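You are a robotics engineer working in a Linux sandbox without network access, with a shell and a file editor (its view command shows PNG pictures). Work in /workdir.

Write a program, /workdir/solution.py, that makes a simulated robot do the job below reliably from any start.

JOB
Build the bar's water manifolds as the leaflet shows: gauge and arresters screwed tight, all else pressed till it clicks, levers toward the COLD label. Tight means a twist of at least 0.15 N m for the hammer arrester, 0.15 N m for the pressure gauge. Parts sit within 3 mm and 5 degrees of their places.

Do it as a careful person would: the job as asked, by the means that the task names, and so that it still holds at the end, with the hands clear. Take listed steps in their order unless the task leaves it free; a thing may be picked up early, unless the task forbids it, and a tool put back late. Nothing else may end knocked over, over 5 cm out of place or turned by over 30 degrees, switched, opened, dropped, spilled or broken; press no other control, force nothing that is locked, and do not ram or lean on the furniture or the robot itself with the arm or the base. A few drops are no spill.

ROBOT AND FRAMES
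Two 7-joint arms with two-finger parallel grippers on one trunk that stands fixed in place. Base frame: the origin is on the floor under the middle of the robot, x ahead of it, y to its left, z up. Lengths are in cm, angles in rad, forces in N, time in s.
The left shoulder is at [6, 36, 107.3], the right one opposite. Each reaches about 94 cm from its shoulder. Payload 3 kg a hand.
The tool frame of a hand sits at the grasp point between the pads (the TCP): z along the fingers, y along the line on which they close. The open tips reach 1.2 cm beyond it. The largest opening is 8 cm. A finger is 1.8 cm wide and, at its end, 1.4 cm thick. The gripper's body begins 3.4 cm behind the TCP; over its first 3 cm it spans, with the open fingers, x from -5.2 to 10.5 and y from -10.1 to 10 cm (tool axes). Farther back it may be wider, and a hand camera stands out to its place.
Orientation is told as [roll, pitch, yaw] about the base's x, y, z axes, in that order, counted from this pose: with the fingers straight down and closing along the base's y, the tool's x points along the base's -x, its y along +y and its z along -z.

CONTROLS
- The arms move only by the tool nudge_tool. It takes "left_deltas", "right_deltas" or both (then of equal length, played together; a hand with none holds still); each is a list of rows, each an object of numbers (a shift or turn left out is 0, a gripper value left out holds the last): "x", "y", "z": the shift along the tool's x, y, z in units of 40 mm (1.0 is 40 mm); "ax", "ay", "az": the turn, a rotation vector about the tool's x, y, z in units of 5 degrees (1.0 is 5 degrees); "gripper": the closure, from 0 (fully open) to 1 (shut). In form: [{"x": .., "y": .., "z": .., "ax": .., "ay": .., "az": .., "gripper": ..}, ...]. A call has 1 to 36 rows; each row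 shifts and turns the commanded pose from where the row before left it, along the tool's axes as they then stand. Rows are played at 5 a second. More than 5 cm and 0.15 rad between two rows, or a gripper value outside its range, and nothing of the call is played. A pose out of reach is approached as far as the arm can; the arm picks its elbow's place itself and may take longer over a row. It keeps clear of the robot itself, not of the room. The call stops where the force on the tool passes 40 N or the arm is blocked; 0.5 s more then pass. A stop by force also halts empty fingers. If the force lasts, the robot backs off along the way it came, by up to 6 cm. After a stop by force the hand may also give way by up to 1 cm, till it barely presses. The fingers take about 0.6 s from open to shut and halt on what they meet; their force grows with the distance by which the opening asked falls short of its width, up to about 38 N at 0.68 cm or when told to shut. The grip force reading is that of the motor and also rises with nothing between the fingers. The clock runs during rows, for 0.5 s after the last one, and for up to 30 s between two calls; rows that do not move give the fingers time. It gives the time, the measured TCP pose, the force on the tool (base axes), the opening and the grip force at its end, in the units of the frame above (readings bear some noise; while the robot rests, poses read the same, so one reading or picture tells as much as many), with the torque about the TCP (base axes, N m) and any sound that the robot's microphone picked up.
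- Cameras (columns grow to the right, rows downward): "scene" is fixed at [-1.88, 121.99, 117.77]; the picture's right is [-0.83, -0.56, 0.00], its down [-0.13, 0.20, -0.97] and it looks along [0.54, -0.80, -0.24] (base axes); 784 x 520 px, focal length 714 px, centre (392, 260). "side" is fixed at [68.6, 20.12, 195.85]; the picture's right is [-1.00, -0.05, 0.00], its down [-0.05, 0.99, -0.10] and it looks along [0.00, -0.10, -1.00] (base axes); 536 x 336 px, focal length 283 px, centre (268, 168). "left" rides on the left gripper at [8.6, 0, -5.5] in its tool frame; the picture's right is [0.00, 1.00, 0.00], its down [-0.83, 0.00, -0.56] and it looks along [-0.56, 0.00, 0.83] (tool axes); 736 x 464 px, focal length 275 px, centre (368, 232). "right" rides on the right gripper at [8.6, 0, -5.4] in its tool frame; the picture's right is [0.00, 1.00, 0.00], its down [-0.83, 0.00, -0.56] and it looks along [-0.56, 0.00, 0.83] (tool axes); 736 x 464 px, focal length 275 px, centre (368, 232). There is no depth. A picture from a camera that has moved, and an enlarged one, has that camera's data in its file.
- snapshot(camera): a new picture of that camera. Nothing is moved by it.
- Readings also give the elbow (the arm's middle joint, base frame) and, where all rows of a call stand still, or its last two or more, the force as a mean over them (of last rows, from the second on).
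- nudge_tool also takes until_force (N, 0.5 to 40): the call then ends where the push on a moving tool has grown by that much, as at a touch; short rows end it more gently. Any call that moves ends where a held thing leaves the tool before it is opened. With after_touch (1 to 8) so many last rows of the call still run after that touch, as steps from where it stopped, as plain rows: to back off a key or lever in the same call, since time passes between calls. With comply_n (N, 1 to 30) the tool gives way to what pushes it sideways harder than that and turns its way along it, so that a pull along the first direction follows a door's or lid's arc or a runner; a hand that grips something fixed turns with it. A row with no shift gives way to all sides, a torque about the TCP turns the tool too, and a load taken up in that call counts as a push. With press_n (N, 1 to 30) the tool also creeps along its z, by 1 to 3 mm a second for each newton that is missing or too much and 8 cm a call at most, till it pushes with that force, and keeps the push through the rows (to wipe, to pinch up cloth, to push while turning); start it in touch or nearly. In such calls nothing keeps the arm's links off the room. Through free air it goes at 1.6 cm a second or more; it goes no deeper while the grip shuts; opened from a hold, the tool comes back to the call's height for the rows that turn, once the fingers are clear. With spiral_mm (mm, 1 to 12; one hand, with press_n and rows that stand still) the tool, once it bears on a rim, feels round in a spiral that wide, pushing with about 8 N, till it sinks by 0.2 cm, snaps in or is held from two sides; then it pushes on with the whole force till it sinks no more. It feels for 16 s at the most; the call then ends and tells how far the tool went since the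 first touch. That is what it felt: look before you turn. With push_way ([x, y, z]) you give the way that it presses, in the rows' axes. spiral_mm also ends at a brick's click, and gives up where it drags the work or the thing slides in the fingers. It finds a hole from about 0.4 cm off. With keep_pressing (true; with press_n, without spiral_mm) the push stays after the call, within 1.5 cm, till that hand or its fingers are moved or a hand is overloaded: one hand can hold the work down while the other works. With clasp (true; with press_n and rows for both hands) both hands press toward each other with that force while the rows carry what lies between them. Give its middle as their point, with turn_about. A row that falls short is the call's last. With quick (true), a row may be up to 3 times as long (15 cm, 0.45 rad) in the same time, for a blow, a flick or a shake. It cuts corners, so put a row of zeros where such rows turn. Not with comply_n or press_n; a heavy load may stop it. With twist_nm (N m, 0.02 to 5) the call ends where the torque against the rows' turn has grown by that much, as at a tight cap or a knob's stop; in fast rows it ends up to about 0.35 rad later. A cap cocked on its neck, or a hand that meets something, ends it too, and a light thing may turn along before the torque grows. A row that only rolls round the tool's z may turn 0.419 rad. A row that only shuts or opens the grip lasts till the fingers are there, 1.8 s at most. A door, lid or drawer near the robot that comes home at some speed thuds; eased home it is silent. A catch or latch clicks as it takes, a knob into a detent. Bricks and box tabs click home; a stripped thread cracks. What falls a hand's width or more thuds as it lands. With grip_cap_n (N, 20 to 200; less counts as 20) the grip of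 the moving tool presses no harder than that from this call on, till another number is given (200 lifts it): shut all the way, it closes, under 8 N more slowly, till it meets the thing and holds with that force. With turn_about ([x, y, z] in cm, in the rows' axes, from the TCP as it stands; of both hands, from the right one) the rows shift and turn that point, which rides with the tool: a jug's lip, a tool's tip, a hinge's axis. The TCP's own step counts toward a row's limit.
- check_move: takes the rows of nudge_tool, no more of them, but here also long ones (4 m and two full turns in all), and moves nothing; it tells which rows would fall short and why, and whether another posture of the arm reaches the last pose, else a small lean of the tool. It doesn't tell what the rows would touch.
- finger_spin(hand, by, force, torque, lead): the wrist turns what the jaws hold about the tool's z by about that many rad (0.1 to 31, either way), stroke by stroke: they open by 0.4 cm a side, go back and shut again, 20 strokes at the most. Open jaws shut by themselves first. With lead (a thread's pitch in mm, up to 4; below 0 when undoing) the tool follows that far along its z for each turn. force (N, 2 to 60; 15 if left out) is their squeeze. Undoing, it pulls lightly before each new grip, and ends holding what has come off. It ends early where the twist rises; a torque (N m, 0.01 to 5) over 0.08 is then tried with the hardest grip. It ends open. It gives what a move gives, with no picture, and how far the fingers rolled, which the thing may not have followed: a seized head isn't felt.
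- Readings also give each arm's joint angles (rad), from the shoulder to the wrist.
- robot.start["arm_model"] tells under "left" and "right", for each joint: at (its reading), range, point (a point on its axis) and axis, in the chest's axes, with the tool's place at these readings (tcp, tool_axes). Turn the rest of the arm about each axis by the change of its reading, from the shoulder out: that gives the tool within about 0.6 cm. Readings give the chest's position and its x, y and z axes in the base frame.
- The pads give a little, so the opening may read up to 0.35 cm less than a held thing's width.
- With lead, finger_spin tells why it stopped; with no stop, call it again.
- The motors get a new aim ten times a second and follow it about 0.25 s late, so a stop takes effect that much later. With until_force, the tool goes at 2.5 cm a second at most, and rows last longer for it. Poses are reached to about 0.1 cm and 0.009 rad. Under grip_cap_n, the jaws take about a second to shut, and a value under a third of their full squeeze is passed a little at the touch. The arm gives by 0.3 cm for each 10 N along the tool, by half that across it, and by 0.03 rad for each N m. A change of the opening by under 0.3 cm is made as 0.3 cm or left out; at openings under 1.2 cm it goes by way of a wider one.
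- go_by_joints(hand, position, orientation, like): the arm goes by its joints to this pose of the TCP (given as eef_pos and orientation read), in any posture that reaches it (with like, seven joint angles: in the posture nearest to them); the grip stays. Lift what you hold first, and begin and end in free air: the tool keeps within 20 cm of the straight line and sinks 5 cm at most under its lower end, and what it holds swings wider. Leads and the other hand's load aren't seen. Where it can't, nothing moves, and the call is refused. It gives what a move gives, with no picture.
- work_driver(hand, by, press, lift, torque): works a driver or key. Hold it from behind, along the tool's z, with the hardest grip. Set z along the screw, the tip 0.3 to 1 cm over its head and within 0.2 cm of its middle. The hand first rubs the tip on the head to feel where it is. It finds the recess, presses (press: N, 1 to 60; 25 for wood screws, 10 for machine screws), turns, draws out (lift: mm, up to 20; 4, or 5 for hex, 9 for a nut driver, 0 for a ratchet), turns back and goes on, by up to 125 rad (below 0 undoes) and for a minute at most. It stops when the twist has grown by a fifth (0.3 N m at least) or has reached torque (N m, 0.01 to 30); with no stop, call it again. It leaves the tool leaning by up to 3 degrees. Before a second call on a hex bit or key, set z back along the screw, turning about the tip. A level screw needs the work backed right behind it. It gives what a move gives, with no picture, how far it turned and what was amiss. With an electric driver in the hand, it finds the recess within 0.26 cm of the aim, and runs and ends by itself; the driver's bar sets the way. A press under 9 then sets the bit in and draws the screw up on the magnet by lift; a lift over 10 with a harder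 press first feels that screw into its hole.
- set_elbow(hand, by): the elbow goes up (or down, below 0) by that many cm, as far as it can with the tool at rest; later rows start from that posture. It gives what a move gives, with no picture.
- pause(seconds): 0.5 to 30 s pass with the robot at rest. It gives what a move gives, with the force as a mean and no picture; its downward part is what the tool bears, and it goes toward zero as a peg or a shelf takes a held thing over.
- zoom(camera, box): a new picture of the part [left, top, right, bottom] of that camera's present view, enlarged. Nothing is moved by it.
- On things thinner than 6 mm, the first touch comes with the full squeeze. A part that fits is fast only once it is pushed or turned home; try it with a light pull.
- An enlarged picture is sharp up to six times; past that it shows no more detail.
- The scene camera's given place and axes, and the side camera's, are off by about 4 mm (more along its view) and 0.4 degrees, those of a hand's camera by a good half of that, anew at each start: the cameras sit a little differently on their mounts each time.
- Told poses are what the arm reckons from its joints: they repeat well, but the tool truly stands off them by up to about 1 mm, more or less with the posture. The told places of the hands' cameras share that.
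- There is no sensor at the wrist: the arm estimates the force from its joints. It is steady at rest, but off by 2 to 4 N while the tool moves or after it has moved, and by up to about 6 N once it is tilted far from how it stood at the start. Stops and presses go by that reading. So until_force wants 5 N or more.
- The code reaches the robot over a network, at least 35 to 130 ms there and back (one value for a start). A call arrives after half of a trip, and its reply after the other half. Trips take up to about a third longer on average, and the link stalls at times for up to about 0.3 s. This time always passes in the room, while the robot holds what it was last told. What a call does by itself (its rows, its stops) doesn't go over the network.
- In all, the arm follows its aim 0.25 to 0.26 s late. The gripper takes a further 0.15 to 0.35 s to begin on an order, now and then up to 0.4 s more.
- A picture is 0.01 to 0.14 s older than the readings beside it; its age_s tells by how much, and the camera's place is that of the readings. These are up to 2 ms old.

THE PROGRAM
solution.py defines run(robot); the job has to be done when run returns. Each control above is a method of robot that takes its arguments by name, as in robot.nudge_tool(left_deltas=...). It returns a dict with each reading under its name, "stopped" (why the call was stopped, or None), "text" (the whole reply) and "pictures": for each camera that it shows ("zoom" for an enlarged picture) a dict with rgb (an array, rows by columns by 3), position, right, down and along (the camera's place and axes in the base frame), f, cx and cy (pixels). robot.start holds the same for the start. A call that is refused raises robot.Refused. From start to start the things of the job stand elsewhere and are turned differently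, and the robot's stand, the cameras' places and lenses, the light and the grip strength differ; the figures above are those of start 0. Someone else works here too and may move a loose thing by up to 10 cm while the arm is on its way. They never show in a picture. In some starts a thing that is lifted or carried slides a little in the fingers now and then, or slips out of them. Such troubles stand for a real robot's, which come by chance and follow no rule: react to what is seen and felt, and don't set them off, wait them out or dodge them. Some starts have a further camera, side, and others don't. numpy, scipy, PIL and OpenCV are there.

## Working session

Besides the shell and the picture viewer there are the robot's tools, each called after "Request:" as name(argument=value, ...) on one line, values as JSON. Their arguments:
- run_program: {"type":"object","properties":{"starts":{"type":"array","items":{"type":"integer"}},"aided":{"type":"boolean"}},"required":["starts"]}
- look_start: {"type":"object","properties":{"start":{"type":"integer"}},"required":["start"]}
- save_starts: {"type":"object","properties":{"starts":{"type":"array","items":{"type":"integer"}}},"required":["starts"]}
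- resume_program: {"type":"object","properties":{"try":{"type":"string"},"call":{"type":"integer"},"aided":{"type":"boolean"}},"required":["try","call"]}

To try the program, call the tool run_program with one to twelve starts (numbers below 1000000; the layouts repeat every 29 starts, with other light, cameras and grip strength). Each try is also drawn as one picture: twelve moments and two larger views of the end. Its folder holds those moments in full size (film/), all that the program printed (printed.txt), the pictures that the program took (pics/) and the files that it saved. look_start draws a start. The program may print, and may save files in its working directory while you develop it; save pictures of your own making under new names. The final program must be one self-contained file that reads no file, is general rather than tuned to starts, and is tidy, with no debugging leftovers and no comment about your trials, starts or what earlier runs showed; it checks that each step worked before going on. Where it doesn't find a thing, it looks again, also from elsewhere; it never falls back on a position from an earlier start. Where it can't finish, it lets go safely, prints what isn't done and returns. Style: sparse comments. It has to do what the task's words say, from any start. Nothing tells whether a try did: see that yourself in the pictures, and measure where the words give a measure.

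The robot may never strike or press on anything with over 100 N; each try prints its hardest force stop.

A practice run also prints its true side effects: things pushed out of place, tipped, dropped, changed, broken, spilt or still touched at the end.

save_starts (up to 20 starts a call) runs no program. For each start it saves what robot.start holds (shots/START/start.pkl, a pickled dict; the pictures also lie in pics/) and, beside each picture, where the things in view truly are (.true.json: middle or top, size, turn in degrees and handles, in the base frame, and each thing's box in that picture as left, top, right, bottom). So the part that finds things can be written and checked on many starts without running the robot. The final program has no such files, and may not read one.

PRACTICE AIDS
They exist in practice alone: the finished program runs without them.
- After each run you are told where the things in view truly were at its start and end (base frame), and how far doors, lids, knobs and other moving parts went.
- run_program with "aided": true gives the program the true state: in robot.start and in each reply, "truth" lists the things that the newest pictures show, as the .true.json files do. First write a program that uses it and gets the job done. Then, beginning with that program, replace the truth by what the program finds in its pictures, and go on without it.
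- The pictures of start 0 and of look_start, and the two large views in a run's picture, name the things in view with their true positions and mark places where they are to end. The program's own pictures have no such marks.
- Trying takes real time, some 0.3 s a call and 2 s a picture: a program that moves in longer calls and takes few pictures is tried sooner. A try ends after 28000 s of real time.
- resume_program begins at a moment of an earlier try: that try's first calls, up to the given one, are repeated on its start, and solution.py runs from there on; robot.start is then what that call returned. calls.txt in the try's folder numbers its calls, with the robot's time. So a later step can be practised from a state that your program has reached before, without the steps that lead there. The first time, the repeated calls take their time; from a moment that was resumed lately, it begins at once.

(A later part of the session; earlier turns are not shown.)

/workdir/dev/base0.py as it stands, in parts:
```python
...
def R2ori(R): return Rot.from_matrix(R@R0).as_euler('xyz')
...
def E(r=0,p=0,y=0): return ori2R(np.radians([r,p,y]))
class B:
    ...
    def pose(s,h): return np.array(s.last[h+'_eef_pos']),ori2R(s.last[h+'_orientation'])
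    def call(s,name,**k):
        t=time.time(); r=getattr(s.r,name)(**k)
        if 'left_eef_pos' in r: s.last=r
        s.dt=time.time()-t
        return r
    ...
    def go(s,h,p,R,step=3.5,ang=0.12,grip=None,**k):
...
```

Request:
run_program(starts=[0])

```text
start 0: the program ran to its end; ended at 11 s after 9 calls; force stops 0; side effects: none; picture: runs/004_start0/film.png
truly, at the start (base frame, cm): manifold board middle [78.4, 3.1, 75.3], turned -87.0 degrees; hot manifold middle [94.2, 37.9, 75.8], turned -3.0 degrees; hot valve middle [60.2, 33.0, 75.1], turned -156.0 degrees; pipe stub middle [80.7, -23.9, 79.0], turned -115.0 degrees; hot valve middle [71.8, 28.6, 75.1], turned 70.0 degrees; pipe stub middle [72.7, -26.8, 79.0], turned -115.0 degrees; hot valve middle [80.0, 29.0, 75.1], turned -178.0 degrees; pipe stub middle [75.6, -34.8, 79.0], turned -115.0 degrees; hammer arrester middle [62.7, -17.4, 75.3], turned -77.0 degrees; cold manifold middle [61.9, 9.1, 77.3], turned 97.0 degrees; cold valve middle [79.7, 60.0, 75.1], turned -48.0 degrees; pipe stub middle [75.3, -21.4, 79.0], turned -115.0 degrees; cold valve middle [65.3, 43.4, 75.1], turned -98.0 degrees; pipe stub middle [78.1, -29.4, 79.0], turned -115.0 degrees; cold valve middle [90.1, 50.1, 75.1], turned 59.0 degrees; pipe stub middle [70.2, -32.2, 79.0], turned -115.0 degrees
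truly, at the end (base frame, cm): manifold board middle [78.4, 3.1, 75.3], turned -87.0 degrees; hot manifold middle [94.2, 37.9, 75.8], turned -3.0 degrees; hot valve middle [60.2, 33.0, 75.1], turned -156.0 degrees; pipe stub middle [80.7, -23.9, 79.0], turned -115.0 degrees; hot valve middle [71.8, 28.6, 75.1], turned 70.0 degrees; pipe stub middle [72.7, -26.8, 79.0], turned -115.0 degrees; hot valve middle [80.0, 29.0, 75.1], turned -178.0 degrees; pipe stub middle [75.6, -34.8, 79.0], turned -115.0 degrees; hammer arrester middle [62.7, -17.4, 75.3], turned -77.0 degrees; cold manifold middle [61.9, 9.1, 77.3], turned 97.0 degrees; cold valve middle [79.7, 60.0, 75.1], turned -48.0 degrees; pipe stub middle [75.3, -21.4, 79.0], turned -115.0 degrees; cold valve middle [65.3, 43.4, 75.1], turned -98.0 degrees; pipe stub middle [78.1, -29.4, 79.0], turned -115.0 degrees; cold valve middle [90.1, 50.1, 75.1], turned 59.0 degrees; pipe stub middle [70.2, -32.2, 79.0], turned -115.0 degrees
9.96, 95.01]
left_orientation: [0.003, -0.004, 1.005]
left_force: [0.8, -0.9, -0.4]
left_torque: [0.18, 0.23, -0.09]
left_width: 8.0
left_gripper_force: 0.0
left_joint angles: [0.99, 0.264, -0.717, 2.14, 0.232, 0.817, 1.133]
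left_elbow: [18.39, 27.1, 136.21]
right_eef_pos: [52.94, -24.21, 106.0]
right_orientation: [0.0, 0.0, 0.0]
right_force: [0.1, 1.7, 0.1]
right_torque: [-0.08, 0.06, 0.0]
right_width: 8.0
right_gripper_force: 0.1
right_joint angles: [0.15, -0.176, 0.094, 2.299, 0.019, 1.018, 0.232]
right_elbow: [8.41, -34.91, 139.89]
chest position: [-0.01, -0.02, 107.29]
chest axes: [[1.0, -0.0001, 0.0001], [0.0001, 1.0, 0.0001], [-0.0001, -0.0001, 1.0]] ['stopped', 'text', 'clock', 'left_eef_pos', 'left_orientation', 'left_force', 'left_torque', 'left_width', 'left_gripper_force', 'left_joint angles', 'left_elbow', 'right_eef_pos', 'right_orientation', 'right_force', 'right_torque', 'right_width', 'right_gripper_force', 'right_joint angles', 'right_elbow', 'chest position', 'chest axes', 'pictures']
0.5140628814697266 clock: 5.2
left_eef_pos: [60.02, 19.99, 95.0]
left_orientation: [0.003, -0.002, 1.004]
left_force: [0.8, -0.8, -0.7]
left_mean force: [0.84, -0.81, -0.7]
left_torque: [0.18, 0.24, -0.1]
left_width: 8.0
left_gripper_force: 0.1
left_joint angles: [0.988, 0.264, -0.717, 2.14, 0.232, 0.819, 1.131]
left_elbow: [18.39, 27.1, 136.21]
right_eef_pos: [52.95, -24.2, 106.01]
right_orientation: [0.0, 0.0, 0.0]
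right_force: [0.3, 2.0, 0.0]
right_mean force: [0.13, 1.9, 0.18]
right_torque: [-0.11, 0.07, 0.02]
right_width: 8.0
right_gripper_force: 0.0
right_joint angles: [0.15, -0.176, 0.094, 2.299, 0.019, 1.018, 0.23]
right_elbow: [8.41, -34.91, 139.89]
chest position: [-0.0, -0.01, 107.29]
chest axes: [[1.0, 0.0, 0.0], [0.0, 1.0, 0.0], [0.0, 0.0, 1.0]] ['stopped', 'text', 'clock', 'left_eef_pos', 'left_orientation', 'left_force', 'left_mean force', 'left_torque', 'left_width', 'left_gripper_force', 'left_joint angles', 'left_elbow', 'right_eef_pos', 'right_orientation', 'right_force', 'right_mean force', 'right_torque', 'right_width', 'right_gripper_force', 'right_joint angles', 'right_elbow', 'chest position', 'chest axes', 'pictures']
go left [60 20 95] err [ 0.02 -0.01 -0.02] [-0.004 -0.002 -0.005] F [-0.7, 0.1, 0.9] w 8.0 dt 2.1 t 9.5 []
go left [60 20 95] err [ 0.03 -0.03 -0.01] [ 0.003  0.001 -0.004] F [-0.6, 0.3, 0.7] w 8.0 dt 0.4 t 10.3 []
go left [60 20 95] err [-0.03  0.08  0.01] [0.002 0.001 0.005] F [0.1, 0.0, -0.4] w 8.0 dt 0.6 t 11.1 []
```

```bash
cd /workdir; head -c 3500 runs/004_start0/printed.txt; cat runs/004_start0/calls.txt; ls runs/004_start0/pics
```

```text
/workdir/runs/004_start0
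go left [60 30 95] err [-0.04  0.04  0.  ] [0.    0.002 0.   ] F [-0.9, -1.6, 0.4] w 8.0 dt 0.8 t 1.6 []
clock: 1.6
left_eef_pos: [59.96, 30.04, 95.0]
left_orientation: [0.0, 0.002, 0.0]
left_force: [-0.9, -1.6, 0.4]
left_torque: [0.0, -0.24, 0.01]
left_width: 8.0
left_gripper_force: 0.1
left_joint angles: [0.037, 0.148, 0.073, 2.218, -0.014, 0.778, 0.12]
left_elbow: [18.81, 34.9, 137.29]
right_eef_pos: [52.92, -24.19, 106.03]
right_orientation: [0.0, -0.002, 0.0]
right_force: [1.2, 1.9, 0.3]
right_torque: [-0.11, 0.13, -0.08]
right_width: 8.0
right_gripper_force: 0.1
right_joint angles: [0.15, -0.176, 0.094, 2.3, 0.019, 1.018, 0.232]
right_elbow: [8.41, -34.91, 139.89]
left joints allow a turn about the tool's z of: [3.84, -1.92]
chest position: [-0.03, -0.01, 107.29]
chest axes: [[1.0, 0.0, 0.0002], [0.0, 1.0, 0.0], [-0.0002, 0.0, 1.0]]
['stopped', 'text', 'clock', 'left_eef_pos', 'left_orientation', 'left_force', 'left_torque', 'left_width', 'left_gripper_force', 'left_joint angles', 'left_elbow', 'right_eef_pos', 'right_orientation', 'right_force', 'right_torque', 'right_width', 'right_gripper_force', 'right_joint angles', 'right_elbow', "left joints allow a turn about the tool's z of", 'chest position', 'chest axes', 'pictures']
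0.5545170307159424 taken ['stopped', 'text', 'taken', 'pictures']
0.4834556579589844 2.90 times; it has an f, cx and cy of its own ['stopped', 'text', '2.90 times; it has an f, cx and cy of its own', 'pictures']
0.31399106979370117 left hand would fall short: row 1, 2, 3 (row 1: the arm is stretched; short by 14.0 cm and 0.0 rad; no clear posture reaches the last pose from here) ['stopped', 'text', 'left hand would fall short', 'pictures'] {'stopped': None, 'left hand would fall short': 'row 1, 2, 3 (row 1: the arm is stretched; short by 14.0 cm and 0.0 rad; no clear posture reaches the last pose from here)', 'pictures': {}}
1.2398290634155273 clock: 4.2
left_eef_pos: [60.03, 19.96, 95.01]
left_orientation: [0.003, -0.004, 1.005]
left_force: [0.8, -0.9, -0.4]
left_torque: [0.18, 0.23, -0.09]
left_width: 8.0
left_gripper_force: 0.0
left_joint angles: [0.99, 0.264, -0.717, 2.14, 0.232, 0.817, 1.133]
left_elbow: [18.39, 27.1, 136.21]
right_eef_pos: [52.94, -24.21, 106.0]
right_orientation: [0.0, 0.0, 0.0]
right_force: [0.1, 1.7, 0.1]
right_torque: [-0.08, 0.06, 0.0]
right_width: 8.0
right_gripper_force: 0.1
right_joint angles: [0.15, -0.176, 0.094, 2.299, 0.019, 1.018, 0.232]
right_elbow: [8.41, -34.91, 139.89]
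chest position: [-0.01, -0.02, 107.29]
chest axes: [[1.0, -0.0001, 0.0001], [0.0001, 1.0, 0.0001], [-0.0001, -0.0001, 1.0]] ['stopped', 'text', 'clock', 'left_eef_pos', 'left_orientation', 'left_force', 'left_torque', 'left_width', 'left_gripper_force', 'left_joint angles', 'left_elbow', 'right_eef_pos', 'right_orientation', 'right_force', 'right_torque', 'right_width', 'right_gripper_force', 'right_joint angles', 'right_elbow', 'chest position', 'chest axes', 'pictures']
0.5140628814697266 clock: 5.2
left_eef_pos: [60.02, 19.99, 95.0]
left_orientation: [0.003, -0.002, 1.004]
left_force: [0.8, -0.8, -0.7]
left_mean force: [0.84, -0.81, -0.7]
left_torque: [0.18, 0.24, -0.1]
left_width: 8.0
left_gripper_force: 0.1
left_joint angles: [0.988, 0.264, -0.717, 2.14, 0.232, 0.819, 1.131]
left_elbow: [18.39, 27.1, 136.21]
right_eef_pos: [52.95, -24.2, 106.01]
right_orientation: [0.0, 0.0, 0.0]
right_force: [0.3, 2.0, 0.0]
right_mean force: [0.13, 1.9, 0.18]
right_torque: [-0.11, 0.07, 0.1 1.6 s nudge_tool
2 1.7 s snapshot
3 1.8 s zoom
4 1.9 s check_move
5 4.2 s go_by_joints
6 5.2 s pause
7 9.5 s nudge_tool
8 10.3 s nudge_tool
9 11.1 s nudge_tool
000_left.json
000_left.png
000_right.json
000_right.png
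000_scene.json
000_scene.png
000_side.json
000_side.png
002_left.json
002_left.png
003_zoom.json
003_zoom.png
```

View /workdir/runs/004_start0/film.png

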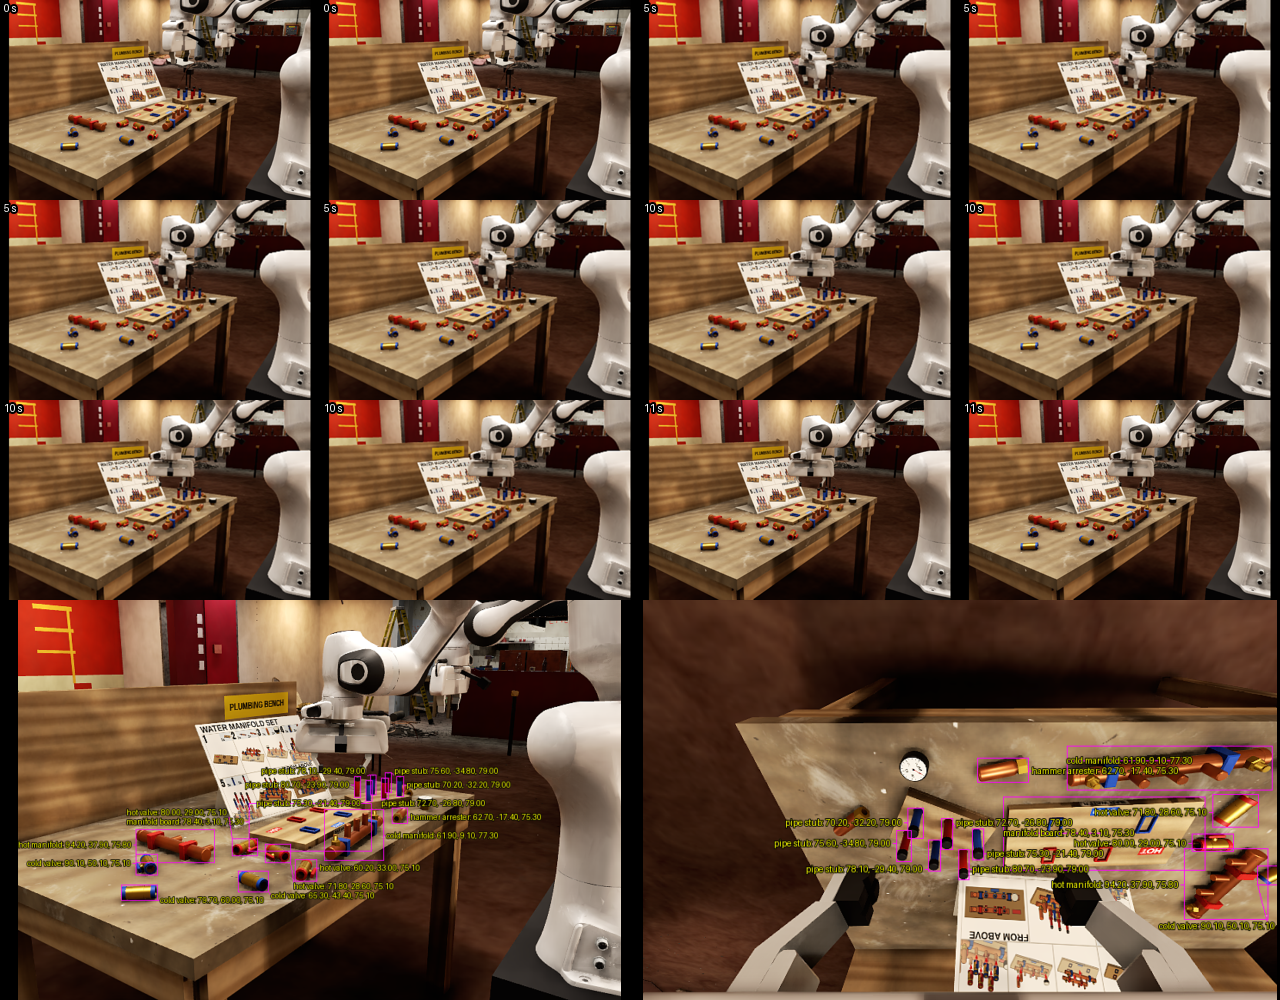

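```bash
cd /workdir; cat >> dev/base0.py <<'E'
CP=np.array([8.6,0,-5.45]); CA=np.array([-0.5626,0,0.8267])
def campose(target,R,dist,pix=(368,232)):
    right=np.array([0,1.,0]); down=np.cross(CA,right)
    d=CA+right*(pix[0]-368)/275+down*(pix[1]-232)/275; d/=np.linalg.norm(d)
    return np.array(target)-R@(CP+d*dist)
def proj(pic,P):
    d=np.asarray(P,float)-pic['position']; z=d@pic['along']
    return np.stack([pic['cx']+pic['f']*(d@pic['right'])/z,pic['cy']+pic['f']*(d@pic['down'])/z],-1),z
def shot(b,h,target,half):
    p,R=b.pose(h)
    cam=dict(position=p+R@CP,along=R@CA,right=R[:,1],down=np.cross(R@CA,R[:,1]),f=275,cx=368,cy=232)
    (u,v),z=proj(cam,target); hh=half*275/z; hw=hh*736/464
    box=[max(0,u-hw),max(0,v-hh),min(736,u+hw),min(464,v+hh)]
    return b.call('zoom',camera=h,box=[int(x) for x in box])
def view(b,h,target,R,dist,half,pix=(368,200),joints=False):
    p=campose(target,R,dist,pix)
    if joints:
        try: b.call('go_by_joints',hand=h,position=list(map(float,p)),orientation=list(map(float,R2ori(R))))
        except b.r.Refused as e: print('refused',e); return
    else: b.go(h,p,R)
    b.call('snapshot',camera=h)
    shot(b,h,target,half)
E
cat > solution.py <<'E'
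import sys,os
sys.path.insert(0,'/workdir/dev')
from base0 import *
def run(robot):
    b=B(robot)
    V=[65.3,43.4,75.1]
    for yaw,pitch in [(0,25),(0,-10),(60,0),(-60,0),(-120,0),(-180,0),(-180,25),(-90,25)]:
        view(b,'left',V,E(0,pitch,yaw),22,4)
    M=[61.9,9.1,77.3]
    b.go('right',[45,-45,105],E())
    view(b,'left',M,E(0,25,-90),28,11)
    view(b,'left',M,E(0,25,0),28,11)
    view(b,'left',M,E(0,-15,0),28,11)
    view(b,'left',[60.5,20,78],E(0,-15,0),22,4)
    view(b,'left',[60.5,20,78],E(0,20,0),22,4)
    view(b,'left',[63,-2,78],E(0,-15,0),22,4)
    view(b,'left',[78.4,3.1,76],E(0,0,0),32,13)
    view(b,'left',[78.4,3.1,76],E(0,0,-60),32,13,pix=(368,120))
    view(b,'left',[75,11,76],E(0,0,0),22,4)
    view(b,'left',[94,38,76],E(0,0,0),32,9)
    view(b,'left',[94,38,76],E(0,0,-50),32,9)
    b.go('left',[55,45,105],E(0,0,0))
    A=[62.7,-17.4,75.3]
    for yaw,pitch in [(0,25),(0,-10),(60,0),(-80,0)]:
        view(b,'right',A,E(0,pitch,yaw),24,4)
    G=[60,-31,76]
    for yaw,pitch in [(0,25),(0,-25),(60,-25)]:
        view(b,'right',G,E(0,pitch,yaw),24,4)
    S=[75,-28,79]
    for yaw,pitch in [(0,10),(0,-20),(60,0)]:
        view(b,'right',S,E(0,pitch,yaw),30,8)
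E
cat > dev/mont.py <<'E'
import sys,glob
from PIL import Image,ImageDraw
def mont(fs,out='/tmp/a.png',cols=3,sc=1.0):
    ims=[Image.open(f).convert('RGB') for f in fs]
    w=int(max(i.width for i in ims)*sc); h=int(max(i.height for i in ims)*sc)
    W=Image.new('RGB',(w*cols,h*((len(ims)+cols-1)//cols)))
    for k,(i,f) in enumerate(zip(ims,fs)):
        i=i.resize((int(i.width*sc),int(i.height*sc)),Image.LANCZOS); ImageDraw.Draw(i).text((3,3),f.split('/')[-1],fill=(255,255,0))
        W.paste(i,((k%cols)*w,(k//cols)*h))
    W.save(out)
if __name__=='__main__':
    mont(sys.argv[4:],sys.argv[1],int(sys.argv[2]),float(sys.argv[3]))
E
```

```text
(no output)
```

Request:
run_program(starts=[0])

```text
start 0: the program ran to its end; ended at 82 s after 89 calls; force stops 0; side effects: none; picture: runs/005_start0/film.png
truly, at the start (base frame, cm): manifold board middle [78.4, 3.1, 75.3], turned -87.0 degrees; hot manifold middle [94.2, 37.9, 75.8], turned -3.0 degrees; hot valve middle [60.2, 33.0, 75.1], turned -156.0 degrees; pipe stub middle [80.7, -23.9, 79.0], turned -115.0 degrees; hot valve middle [71.8, 28.6, 75.1], turned 70.0 degrees; pipe stub middle [72.7, -26.8, 79.0], turned -115.0 degrees; hot valve middle [80.0, 29.0, 75.1], turned -178.0 degrees; pipe stub middle [75.6, -34.8, 79.0], turned -115.0 degrees; hammer arrester middle [62.7, -17.4, 75.3], turned -77.0 degrees; cold manifold middle [61.9, 9.1, 77.3], turned 97.0 degrees; cold valve middle [79.7, 60.0, 75.1], turned -48.0 degrees; pipe stub middle [75.3, -21.4, 79.0], turned -115.0 degrees; cold valve middle [65.3, 43.4, 75.1], turned -98.0 degrees; pipe stub middle [78.1, -29.4, 79.0], turned -115.0 degrees; cold valve middle [90.1, 50.1, 75.1], turned 59.0 degrees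; pipe stub middle [70.2, -32.2, 79.0], turned -115.0 degrees
truly, at the end (base frame, cm): manifold board middle [78.4, 3.1, 75.3], turned -87.0 degrees; hot manifold middle [94.2, 37.9, 75.8], turned -3.0 degrees; hot valve middle [60.2, 33.0, 75.1], turned -156.0 degrees; pipe stub middle [80.7, -23.9, 79.0], turned -115.0 degrees; hot valve middle [71.8, 28.6, 75.1], turned 70.0 degrees; pipe stub middle [72.7, -26.8, 79.0], turned -115.0 degrees; hot valve middle [80.0, 29.0, 75.1], turned -178.0 degrees; pipe stub middle [75.6, -34.8, 79.0], turned -115.0 degrees; hammer arrester middle [62.7, -17.4, 75.3], turned -77.0 degrees; cold manifold middle [61.9, 9.1, 77.3], turned 97.0 degrees; cold valve middle [79.7, 60.0, 75.1], turned -48.0 degrees; pipe stub middle [75.3, -21.4, 79.0], turned -115.0 degrees; cold valve middle [65.3, 43.4, 75.1], turned -98.0 degrees; pipe stub middle [78.1, -29.4, 79.0], turned -115.0 degrees; cold valve middle [90.1, 50.1, 75.1], turned 59.0 degrees; pipe stub middle [70.2, -32.2, 79.0], turned -115.0 degrees
t 1.1 t 26.5 []
go left [66.12  9.1  96.7 ] err [-0.02 -0.06 -0.05] [ 0.004 -0.003  0.005] F [-0.8, -0.8, 1.2] w 8.0 dt 1.3 t 30.1 []
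go left [52.67  9.1  94.87] err [-0.01  0.12 -0.01] [-0.005 -0.002 -0.006] F [-1.9, -1.3, 1.7] w 8.0 dt 0.8 t 32.4 []
go left [55.33 20.   91.16] err [-0.1  -0.07  0.03] [-0.003  0.002 -0.001] F [-1.3, -1.6, 1.3] w 8.0 dt 0.6 t 33.9 []
go left [63.81 20.   91.74] err [0.08 0.02 0.05] [ 0.007 -0.002 -0.   ] F [0.7, -1.5, -1.4] w 8.0 dt 0.7 t 35.9 []
go left [57.83 -2.   91.16] err [-0.02 -0.07  0.04] [-0.     0.004  0.002] F [-0.3, -0.1, 0.7] w 8.0 dt 0.8 t 38.1 []
go left [72.17  3.1  98.91] err [-0.01  0.01 -0.08] [ 0.     0.005 -0.003] F [-0.9, -0.8, -0.5] w 8.0 dt 0.6 t 39.9 []
go left [ 79.35   1.45 101.84] err [-1.74  0.56 -0.67] [-0.    -0.003  0.234] F [-0.5, -1.4, 1.1] w 8.0 dt 1.0 t 42.2 []
go left [73.41 11.   90.05] err [ 0.06 -0.04  0.1 ] [-0.005 -0.004  0.004] F [-1.1, -0.5, -0.6] w 8.0 dt 0.8 t 44.5 []
go left [87.77 38.   98.91] err [-1.96 -3.7  -1.2 ] [0.007 0.    0.   ] F [0.0, -0.1, 1.7] w 8.0 dt 1.2 t 47.3 []
go left [90.   42.77 98.91] err [-4.2  -7.92 -1.16] [ 0.005 -0.002  0.817] F [-0.3, -1.8, 2.1] w 8.0 dt 0.5 t 48.4 []
go left [ 55  45 105] err [-0.02  0.11  0.05] [-0.003  0.    -0.005] F [-1.3, -1.3, -0.4] w 8.0 dt 1.3 t 51.6 []
go right [ 67.1 -17.4  90.7] err [ 0.03 -0.17  0.05] [0.001 0.001 0.002] F [-0.9, 1.5, -0.4] w 8.0 dt 1.3 t 54.4 []
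go right [ 57.47 -17.4   90.44] err [-0.01  0.02 -0.01] [-0.005 -0.005 -0.005] F [0.9, 0.6, 0.2] w 8.0 dt 0.7 t 56.4 []
go right [ 61.44 -19.58  91.12] err [ 0.05  0.02 -0.04] [0.002 0.007 0.004] F [-1.4, 3.0, -0.5] w 8.0 dt 1.0 t 59.0 []
go right [ 62.26 -14.92  91.12] err [ 0.02 -0.03 -0.02] [ 0.003 -0.009 -0.008] F [0.5, 0.8, -0.3] w 8.0 dt 2.0 t 64.0 []
go right [ 64.4 -31.   91.4] err [0.06 0.07 0.03] [ 0.    -0.002  0.009] F [0.1, 2.8, -0.2] w 8.0 dt 1.4 t 67.3 []
go right [ 51.03 -31.    89.27] err [-0.1   0.05  0.08] [-0.002  0.003  0.001] F [0.0, 1.9, 0.1] w 8.0 dt 1.1 t 70.2 []
go right [ 55.52 -38.77  89.27] err [ 0.04 -0.01 -0.  ] [-0.001 -0.001  0.003] F [-0.1, 2.0, -0.3] w 8.0 dt 1.6 t 74.2 []
go right [ 73.45 -28.   100.74] err [ 0.1  -0.22 -0.02] [ 0.002  0.007 -0.01 ] F [-0.9, 1.0, 0.2] w 8.0 dt 1.2 t 77.1 []
go right [ 62.79 -28.    97.05] err [ 0.08 -0.02 -0.11] [-0.003 -0.005  0.001] F [-0.3, 1.5, 0.0] w 8.0 dt 0.8 t 79.1 []
go right [ 72.35 -32.59 100.14] err [-0.02  0.06 -0.01] [0.005 0.001 0.007] F [-1.2, 1.1, 0.5] w 8.0 dt 1.2 t 81.9 []
```

```bash
cd /workdir; head -12 runs/005_start0/printed.txt; z=(runs/005_start0/pics/*zoom.png); echo ${#z[@]}; python3 dev/mont.py /tmp/a.png 3 0.85 ${z[@]:0:8}; python3 dev/mont.py /tmp/b.png 3 0.9 ${z[@]:8:9};  python3 dev/mont.py /tmp/c.png 4 0.7 ${z[@]:17:12}
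```

```text
go left [69.79 43.4  88.5 ] err [-0.1   0.06  0.12] [-0.004  0.002 -0.001] F [-0.8, -2.2, 0.0] w 8.0 dt 1.0 t 2.4 []
go left [61.29 43.4  88.66] err [ 0.09 -0.07 -0.13] [ 0.004 -0.001  0.001] F [1.2, 0.6, -0.3] w 8.0 dt 0.7 t 4.3 []
go left [64.5  42.02 89.15] err [-0.02  0.04 -0.05] [-0.002  0.001  0.009] F [-0.2, 0.6, 0.1] w 8.0 dt 1.0 t 6.9 []
go left [64.5  44.78 89.15] err [-0.02 -0.09 -0.03] [ 0.     0.    -0.013] F [0.1, -1.0, -0.3] w 8.0 dt 1.7 t 11.2 []
go left [66.1  44.78 89.15] err [-0.01  0.08  0.03] [0.004 0.    0.005] F [-1.2, -0.6, -0.3] w 8.0 dt 1.0 t 13.9 []
go left [66.89 43.4  89.15] err [0.03 0.03 0.02] [ 0.     0.    -0.004] F [-0.3, 0.0, 0.5] w 8.0 dt 0.9 t 16.4 []
go left [60.81 43.4  88.5 ] err [ 0.   -0.11  0.01] [-0.004  0.     0.002] F [0.1, -1.4, 0.1] w 8.0 dt 0.6 t 18.0 []
go left [65.3  38.91 88.5 ] err [ 0.01  0.02 -0.03] [0.001 0.004 0.005] F [0.8, -0.4, -0.3] w 8.0 dt 1.4 t 21.6 []
go right [ 45 -45 105] err [ 0.01 -0.01 -0.05] [ 0.003 -0.002  0.002] F [-0.3, 3.0, -0.3] w 8.0 dt 0.8 t 23.8 []
go left [61.9   4.88 96.7 ] err [ 0.04 -0.01  0.05] [ 0.002 -0.001  0.001] F [2.5, 0.3, 0.0] w 8.0 dt 1.1 t 26.5 []
go left [66.12  9.1  96.7 ] err [-0.02 -0.06 -0.05] [ 0.004 -0.003  0.005] F [-0.8, -0.8, 1.2] w 8.0 dt 1.3 t 30.1 []
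go left [52.67  9.1  94.87] err [-0.01  0.12 -0.01] [-0.005 -0.002 -0.006] F [-1.9, -1.3, 1.7] w 8.0 dt 0.8 t 32.4 []
29
```

View /tmp/a.png

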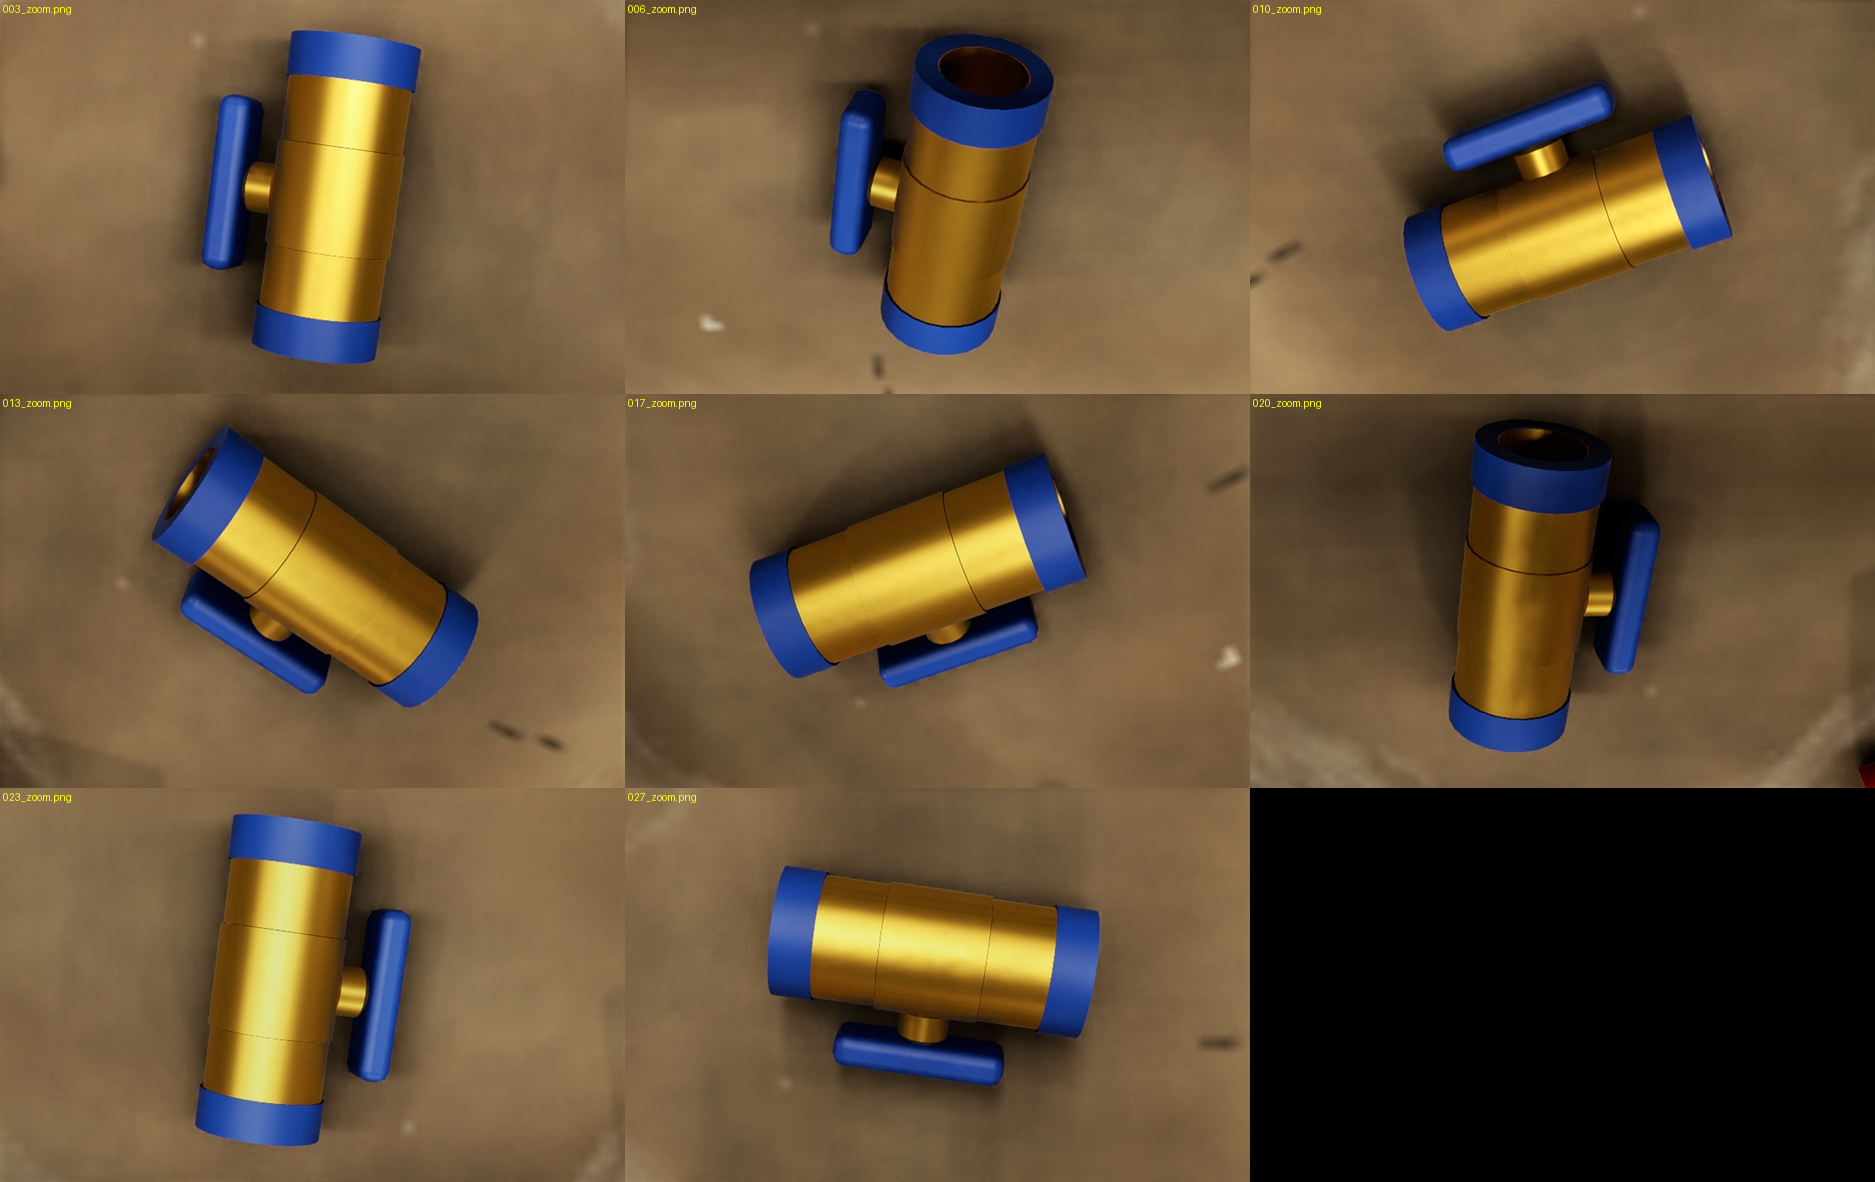

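View /tmp/b.png

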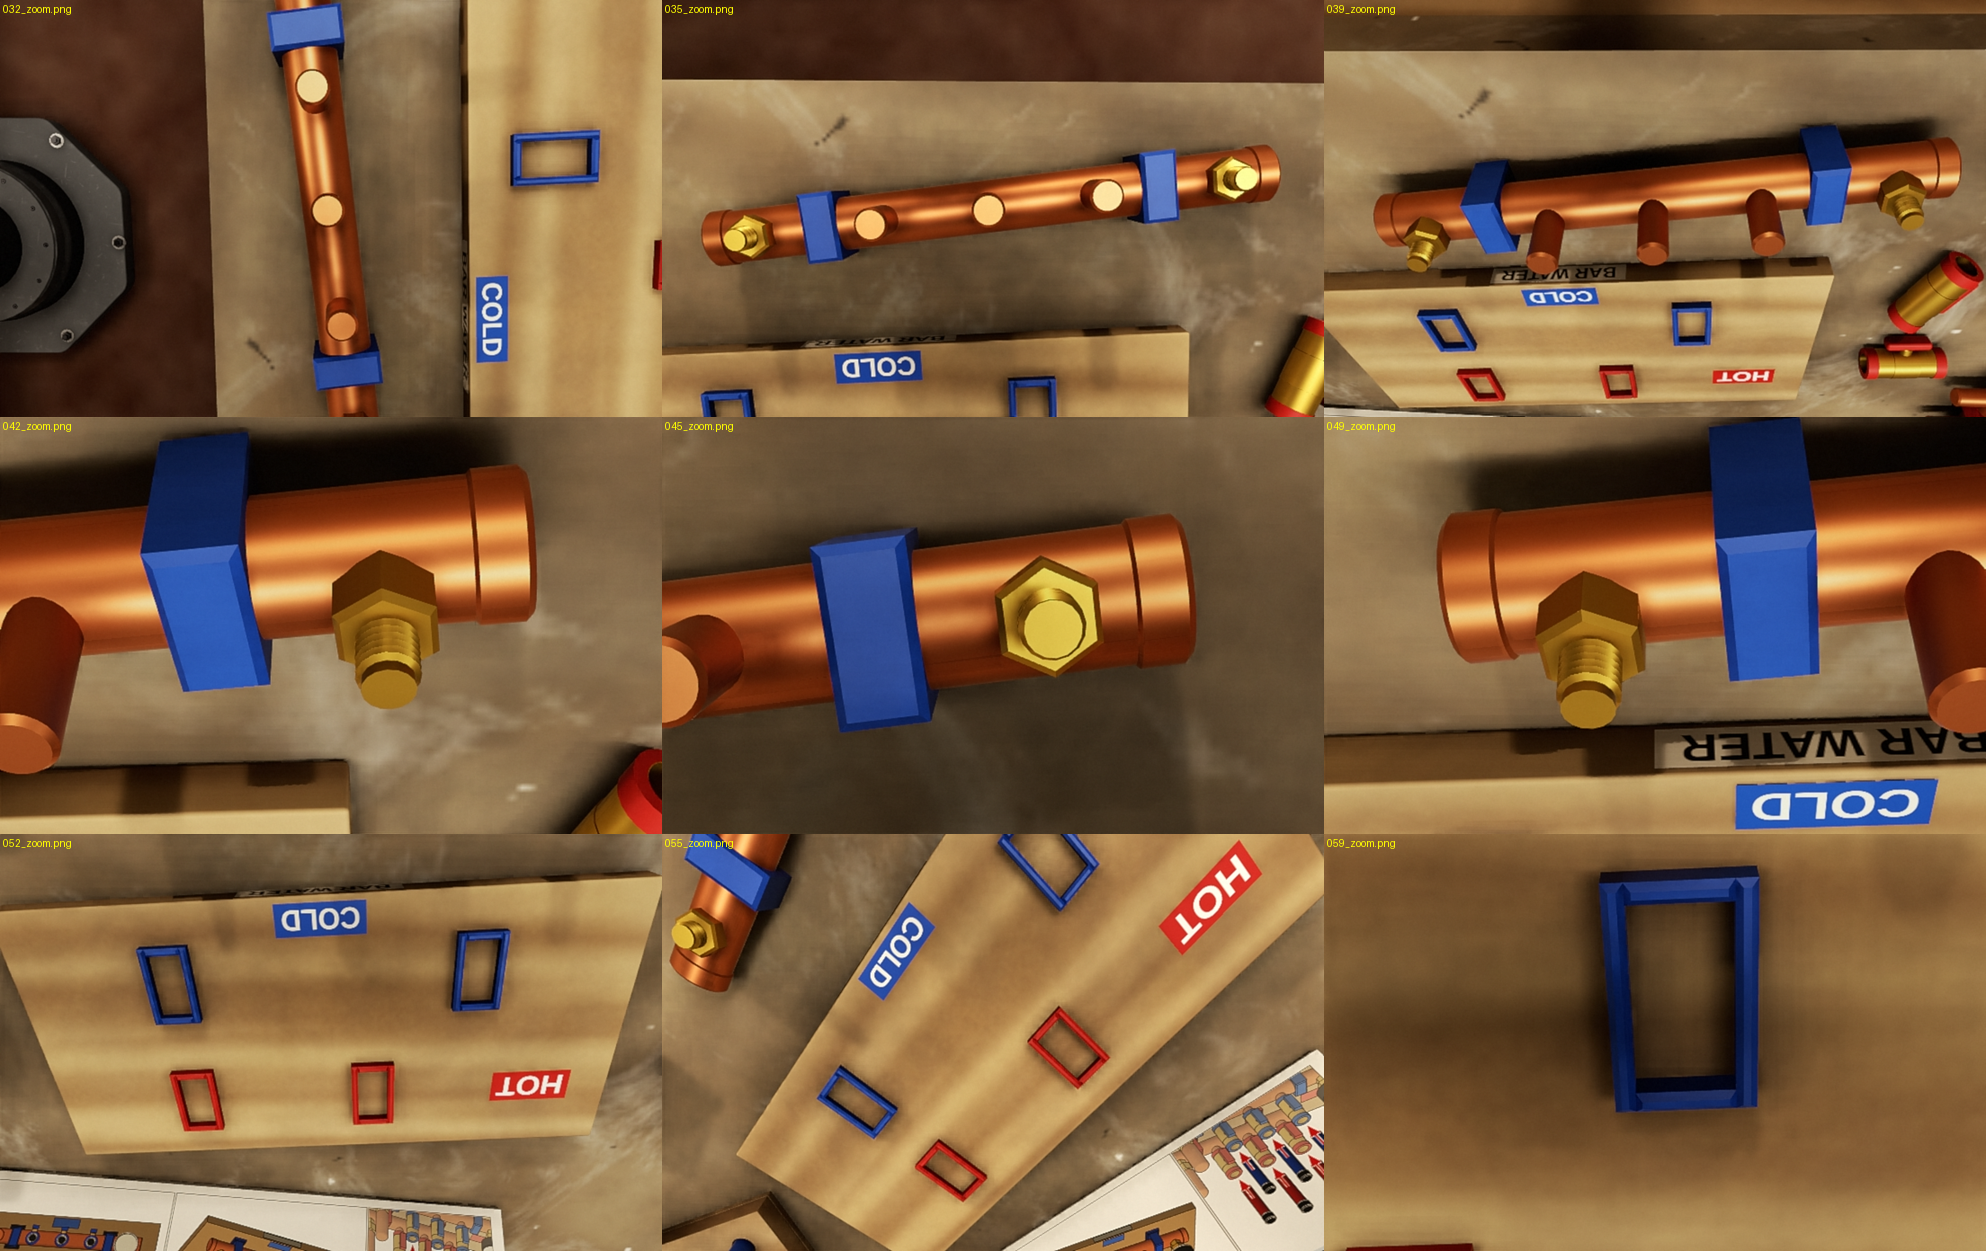

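View /tmp/c.png

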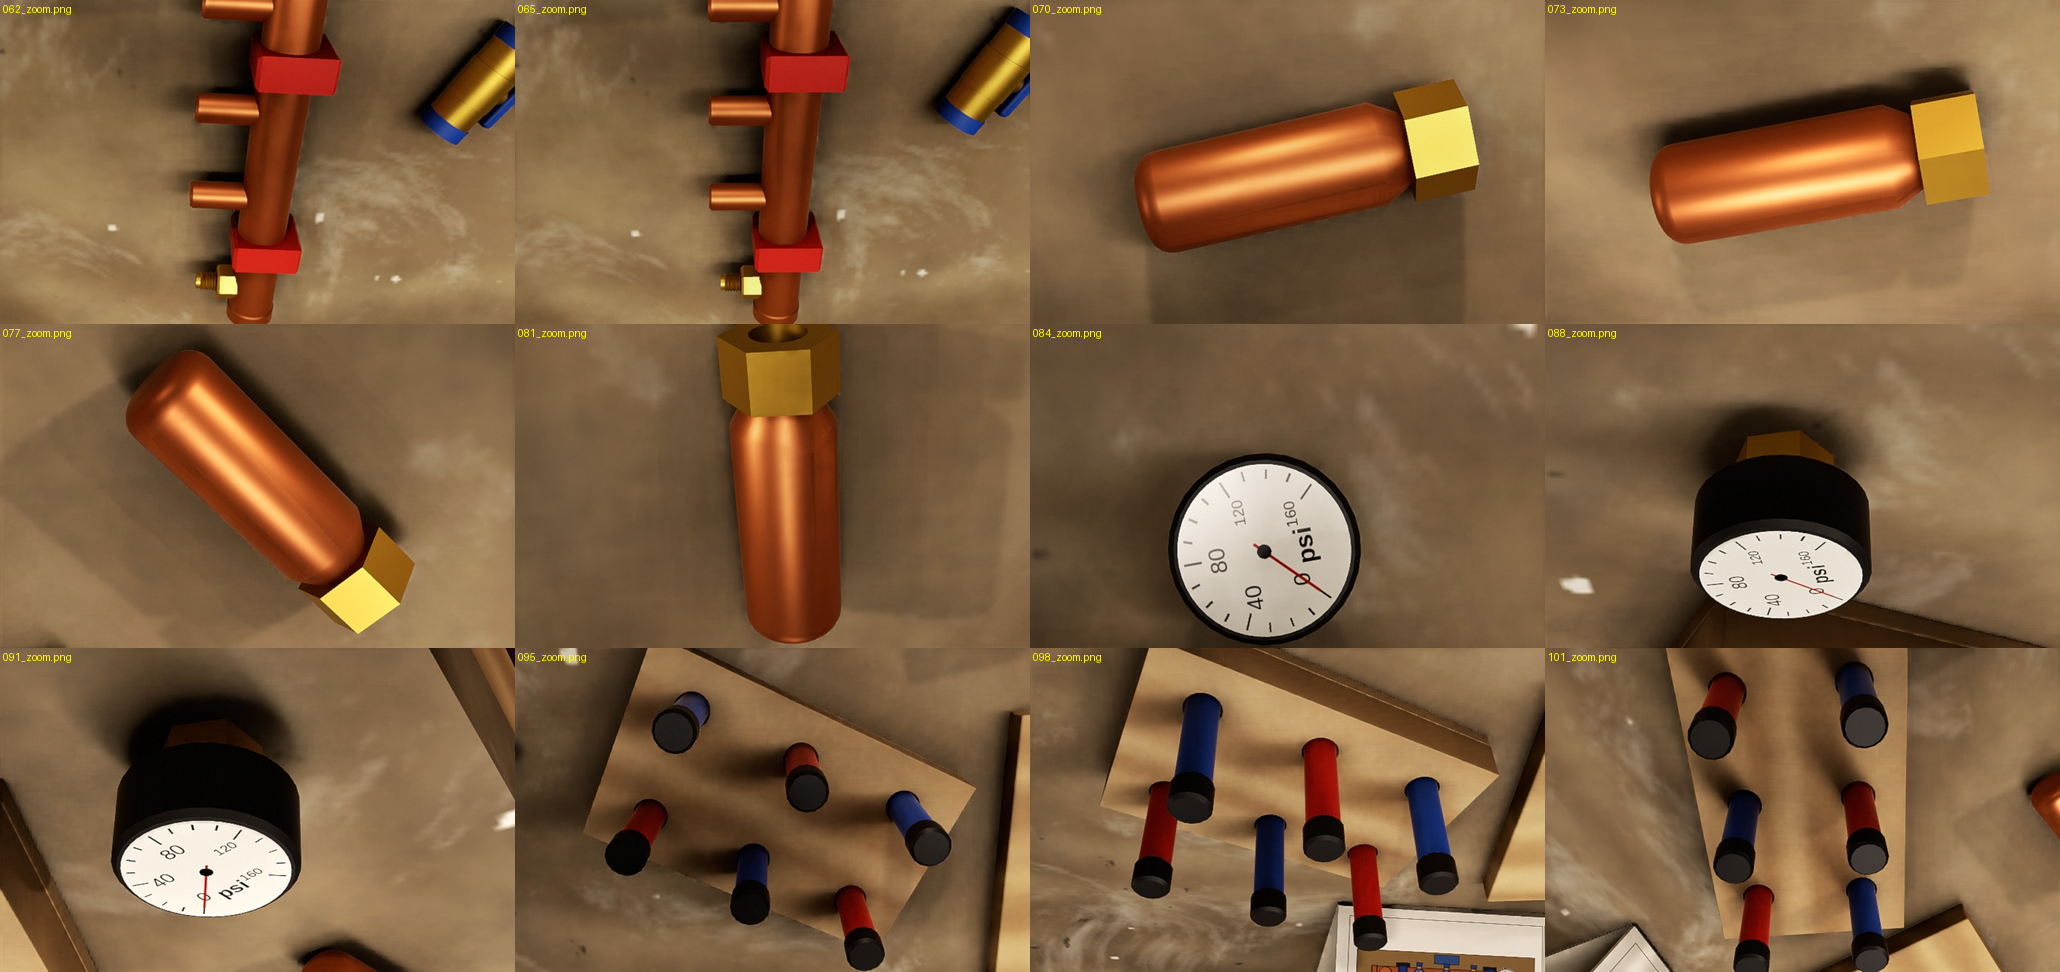

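```bash
cd /workdir; cat > solution.py <<'E'
import sys,os,pickle
sys.path.insert(0,'/workdir/dev')
from base0 import *
def run(robot):
    b=B(robot); sc=robot.start['pictures']['scene']
    log=[]
    def z(target,half):
        (u,v),d=proj(sc,target); hh=half*sc['f']/d; hw=hh*784/520
        r=b.call('zoom',camera='scene',box=[int(max(0,u-hw)),int(max(0,v-hh)),int(min(784,u+hw)),int(min(520,v+hh))])
        log.append((r['pictures']['zoom'],b.last))
    P=np.array([50,45,106.]); d=P+[0,0,4]-sc['position']; az=np.degrees(np.arctan2(d[1],d[0]))
    print(az,d)
    for yaw,g in [(az,0),(az,0.6),(az+90,0.6),(az-90,0.6),(az-180,0.6)]:
        R=E(0,0,yaw)
        if yaw<az-100: b.go('left',P,E(0,0,az-90),grip=g)
        if yaw==az-90: b.go('left',P,E(0,0,az),grip=g)
        b.go('left',P,R,grip=g); b.call('pause',seconds=1)
        z(P+[0,0,5],9); z(P+[0,0,14],20)
        r=b.call('snapshot',camera='left'); log.append((r['pictures']['left'],b.last))
    pickle.dump(log,open('log.pkl','wb'))
E
```

```text
(no output)
```

Request:
run_program(starts=[0])

```text
start 0: the program ran to its end; ended at 27 s after 27 calls; force stops 0; side effects: none; picture: runs/006_start0/film.png
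truly, at the start (base frame, cm): manifold board middle [78.4, 3.1, 75.3], turned -87.0 degrees; hot manifold middle [94.2, 37.9, 75.8], turned -3.0 degrees; hot valve middle [60.2, 33.0, 75.1], turned -156.0 degrees; pipe stub middle [80.7, -23.9, 79.0], turned -115.0 degrees; hot valve middle [71.8, 28.6, 75.1], turned 70.0 degrees; pipe stub middle [72.7, -26.8, 79.0], turned -115.0 degrees; hot valve middle [80.0, 29.0, 75.1], turned -178.0 degrees; pipe stub middle [75.6, -34.8, 79.0], turned -115.0 degrees; hammer arrester middle [62.7, -17.4, 75.3], turned -77.0 degrees; cold manifold middle [61.9, 9.1, 77.3], turned 97.0 degrees; cold valve middle [79.7, 60.0, 75.1], turned -48.0 degrees; pipe stub middle [75.3, -21.4, 79.0], turned -115.0 degrees; cold valve middle [65.3, 43.4, 75.1], turned -98.0 degrees; pipe stub middle [78.1, -29.4, 79.0], turned -115.0 degrees; cold valve middle [90.1, 50.1, 75.1], turned 59.0 degrees; pipe stub middle [70.2, -32.2, 79.0], turned -115.0 degrees
truly, at the end (base frame, cm): manifold board middle [78.4, 3.1, 75.3], turned -87.0 degrees; hot manifold middle [94.2, 37.9, 75.8], turned -3.0 degrees; hot valve middle [60.2, 33.0, 75.1], turned -156.0 degrees; pipe stub middle [80.7, -23.9, 79.0], turned -115.0 degrees; hot valve middle [71.8, 28.6, 75.1], turned 70.0 degrees; pipe stub middle [72.7, -26.8, 79.0], turned -115.0 degrees; hot valve middle [80.0, 29.0, 75.1], turned -178.0 degrees; pipe stub middle [75.6, -34.8, 79.0], turned -115.0 degrees; hammer arrester middle [62.7, -17.4, 75.3], turned -77.0 degrees; cold manifold middle [61.9, 9.1, 77.3], turned 97.0 degrees; cold valve middle [79.7, 60.0, 75.1], turned -48.0 degrees; pipe stub middle [75.3, -21.4, 79.0], turned -115.0 degrees; cold valve middle [65.3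, 43.4, 75.1], turned -98.0 degrees; pipe stub middle [78.1, -29.4, 79.0], turned -115.0 degrees; cold valve middle [90.1, 50.1, 75.1], turned 59.0 degrees; pipe stub middle [70.2, -32.2, 79.0], turned -115.0 degrees
-56.02579237815977 [ 51.88 -76.99  -7.77]
go left [ 50.  45. 106.] err [0.01 0.07 0.03] [-0.004  0.002 -0.004] F [-1.4, -2.1, 0.4] w 8.0 dt 1.2 t 2.4 []
go left [ 50.  45. 106.] err [ 0.08 -0.04  0.05] [-0.003  0.001 -0.001] F [-2.3, -2.0, 0.7] w 3.25 dt 0.6 t 5.7 []
go left [ 50.  45. 106.] err [-0.03  0.01 -0.02] [ 0.005 -0.002  0.002] F [0.0, -1.1, -1.6] w 3.25 dt 1.5 t 10.9 []
go left [ 50.  45. 106.] err [-0.04 -0.02 -0.03] [ 0.001 -0.002  0.002] F [-0.2, -1.3, 0.6] w 3.25 dt 1.4 t 16.1 []
go left [ 50.  45. 106.] err [-0.07  0.01  0.03] [ 0.001 -0.002 -0.008] F [0.5, -1.4, 1.6] w 3.25 dt 1.6 t 19.6 []
go left [ 50.  45. 106.] err [0.01 0.06 0.03] [0.    0.    0.006] F [0.4, -1.4, 0.8] w 3.25 dt 0.3 t 22.2 []
go left [ 50.  45. 106.] err [ 0.   -0.1  -0.02] [ 0.     0.    -0.003] F [0.3, -1.4, 1.7] w 3.25 dt 1.4 t 25.6 []
```

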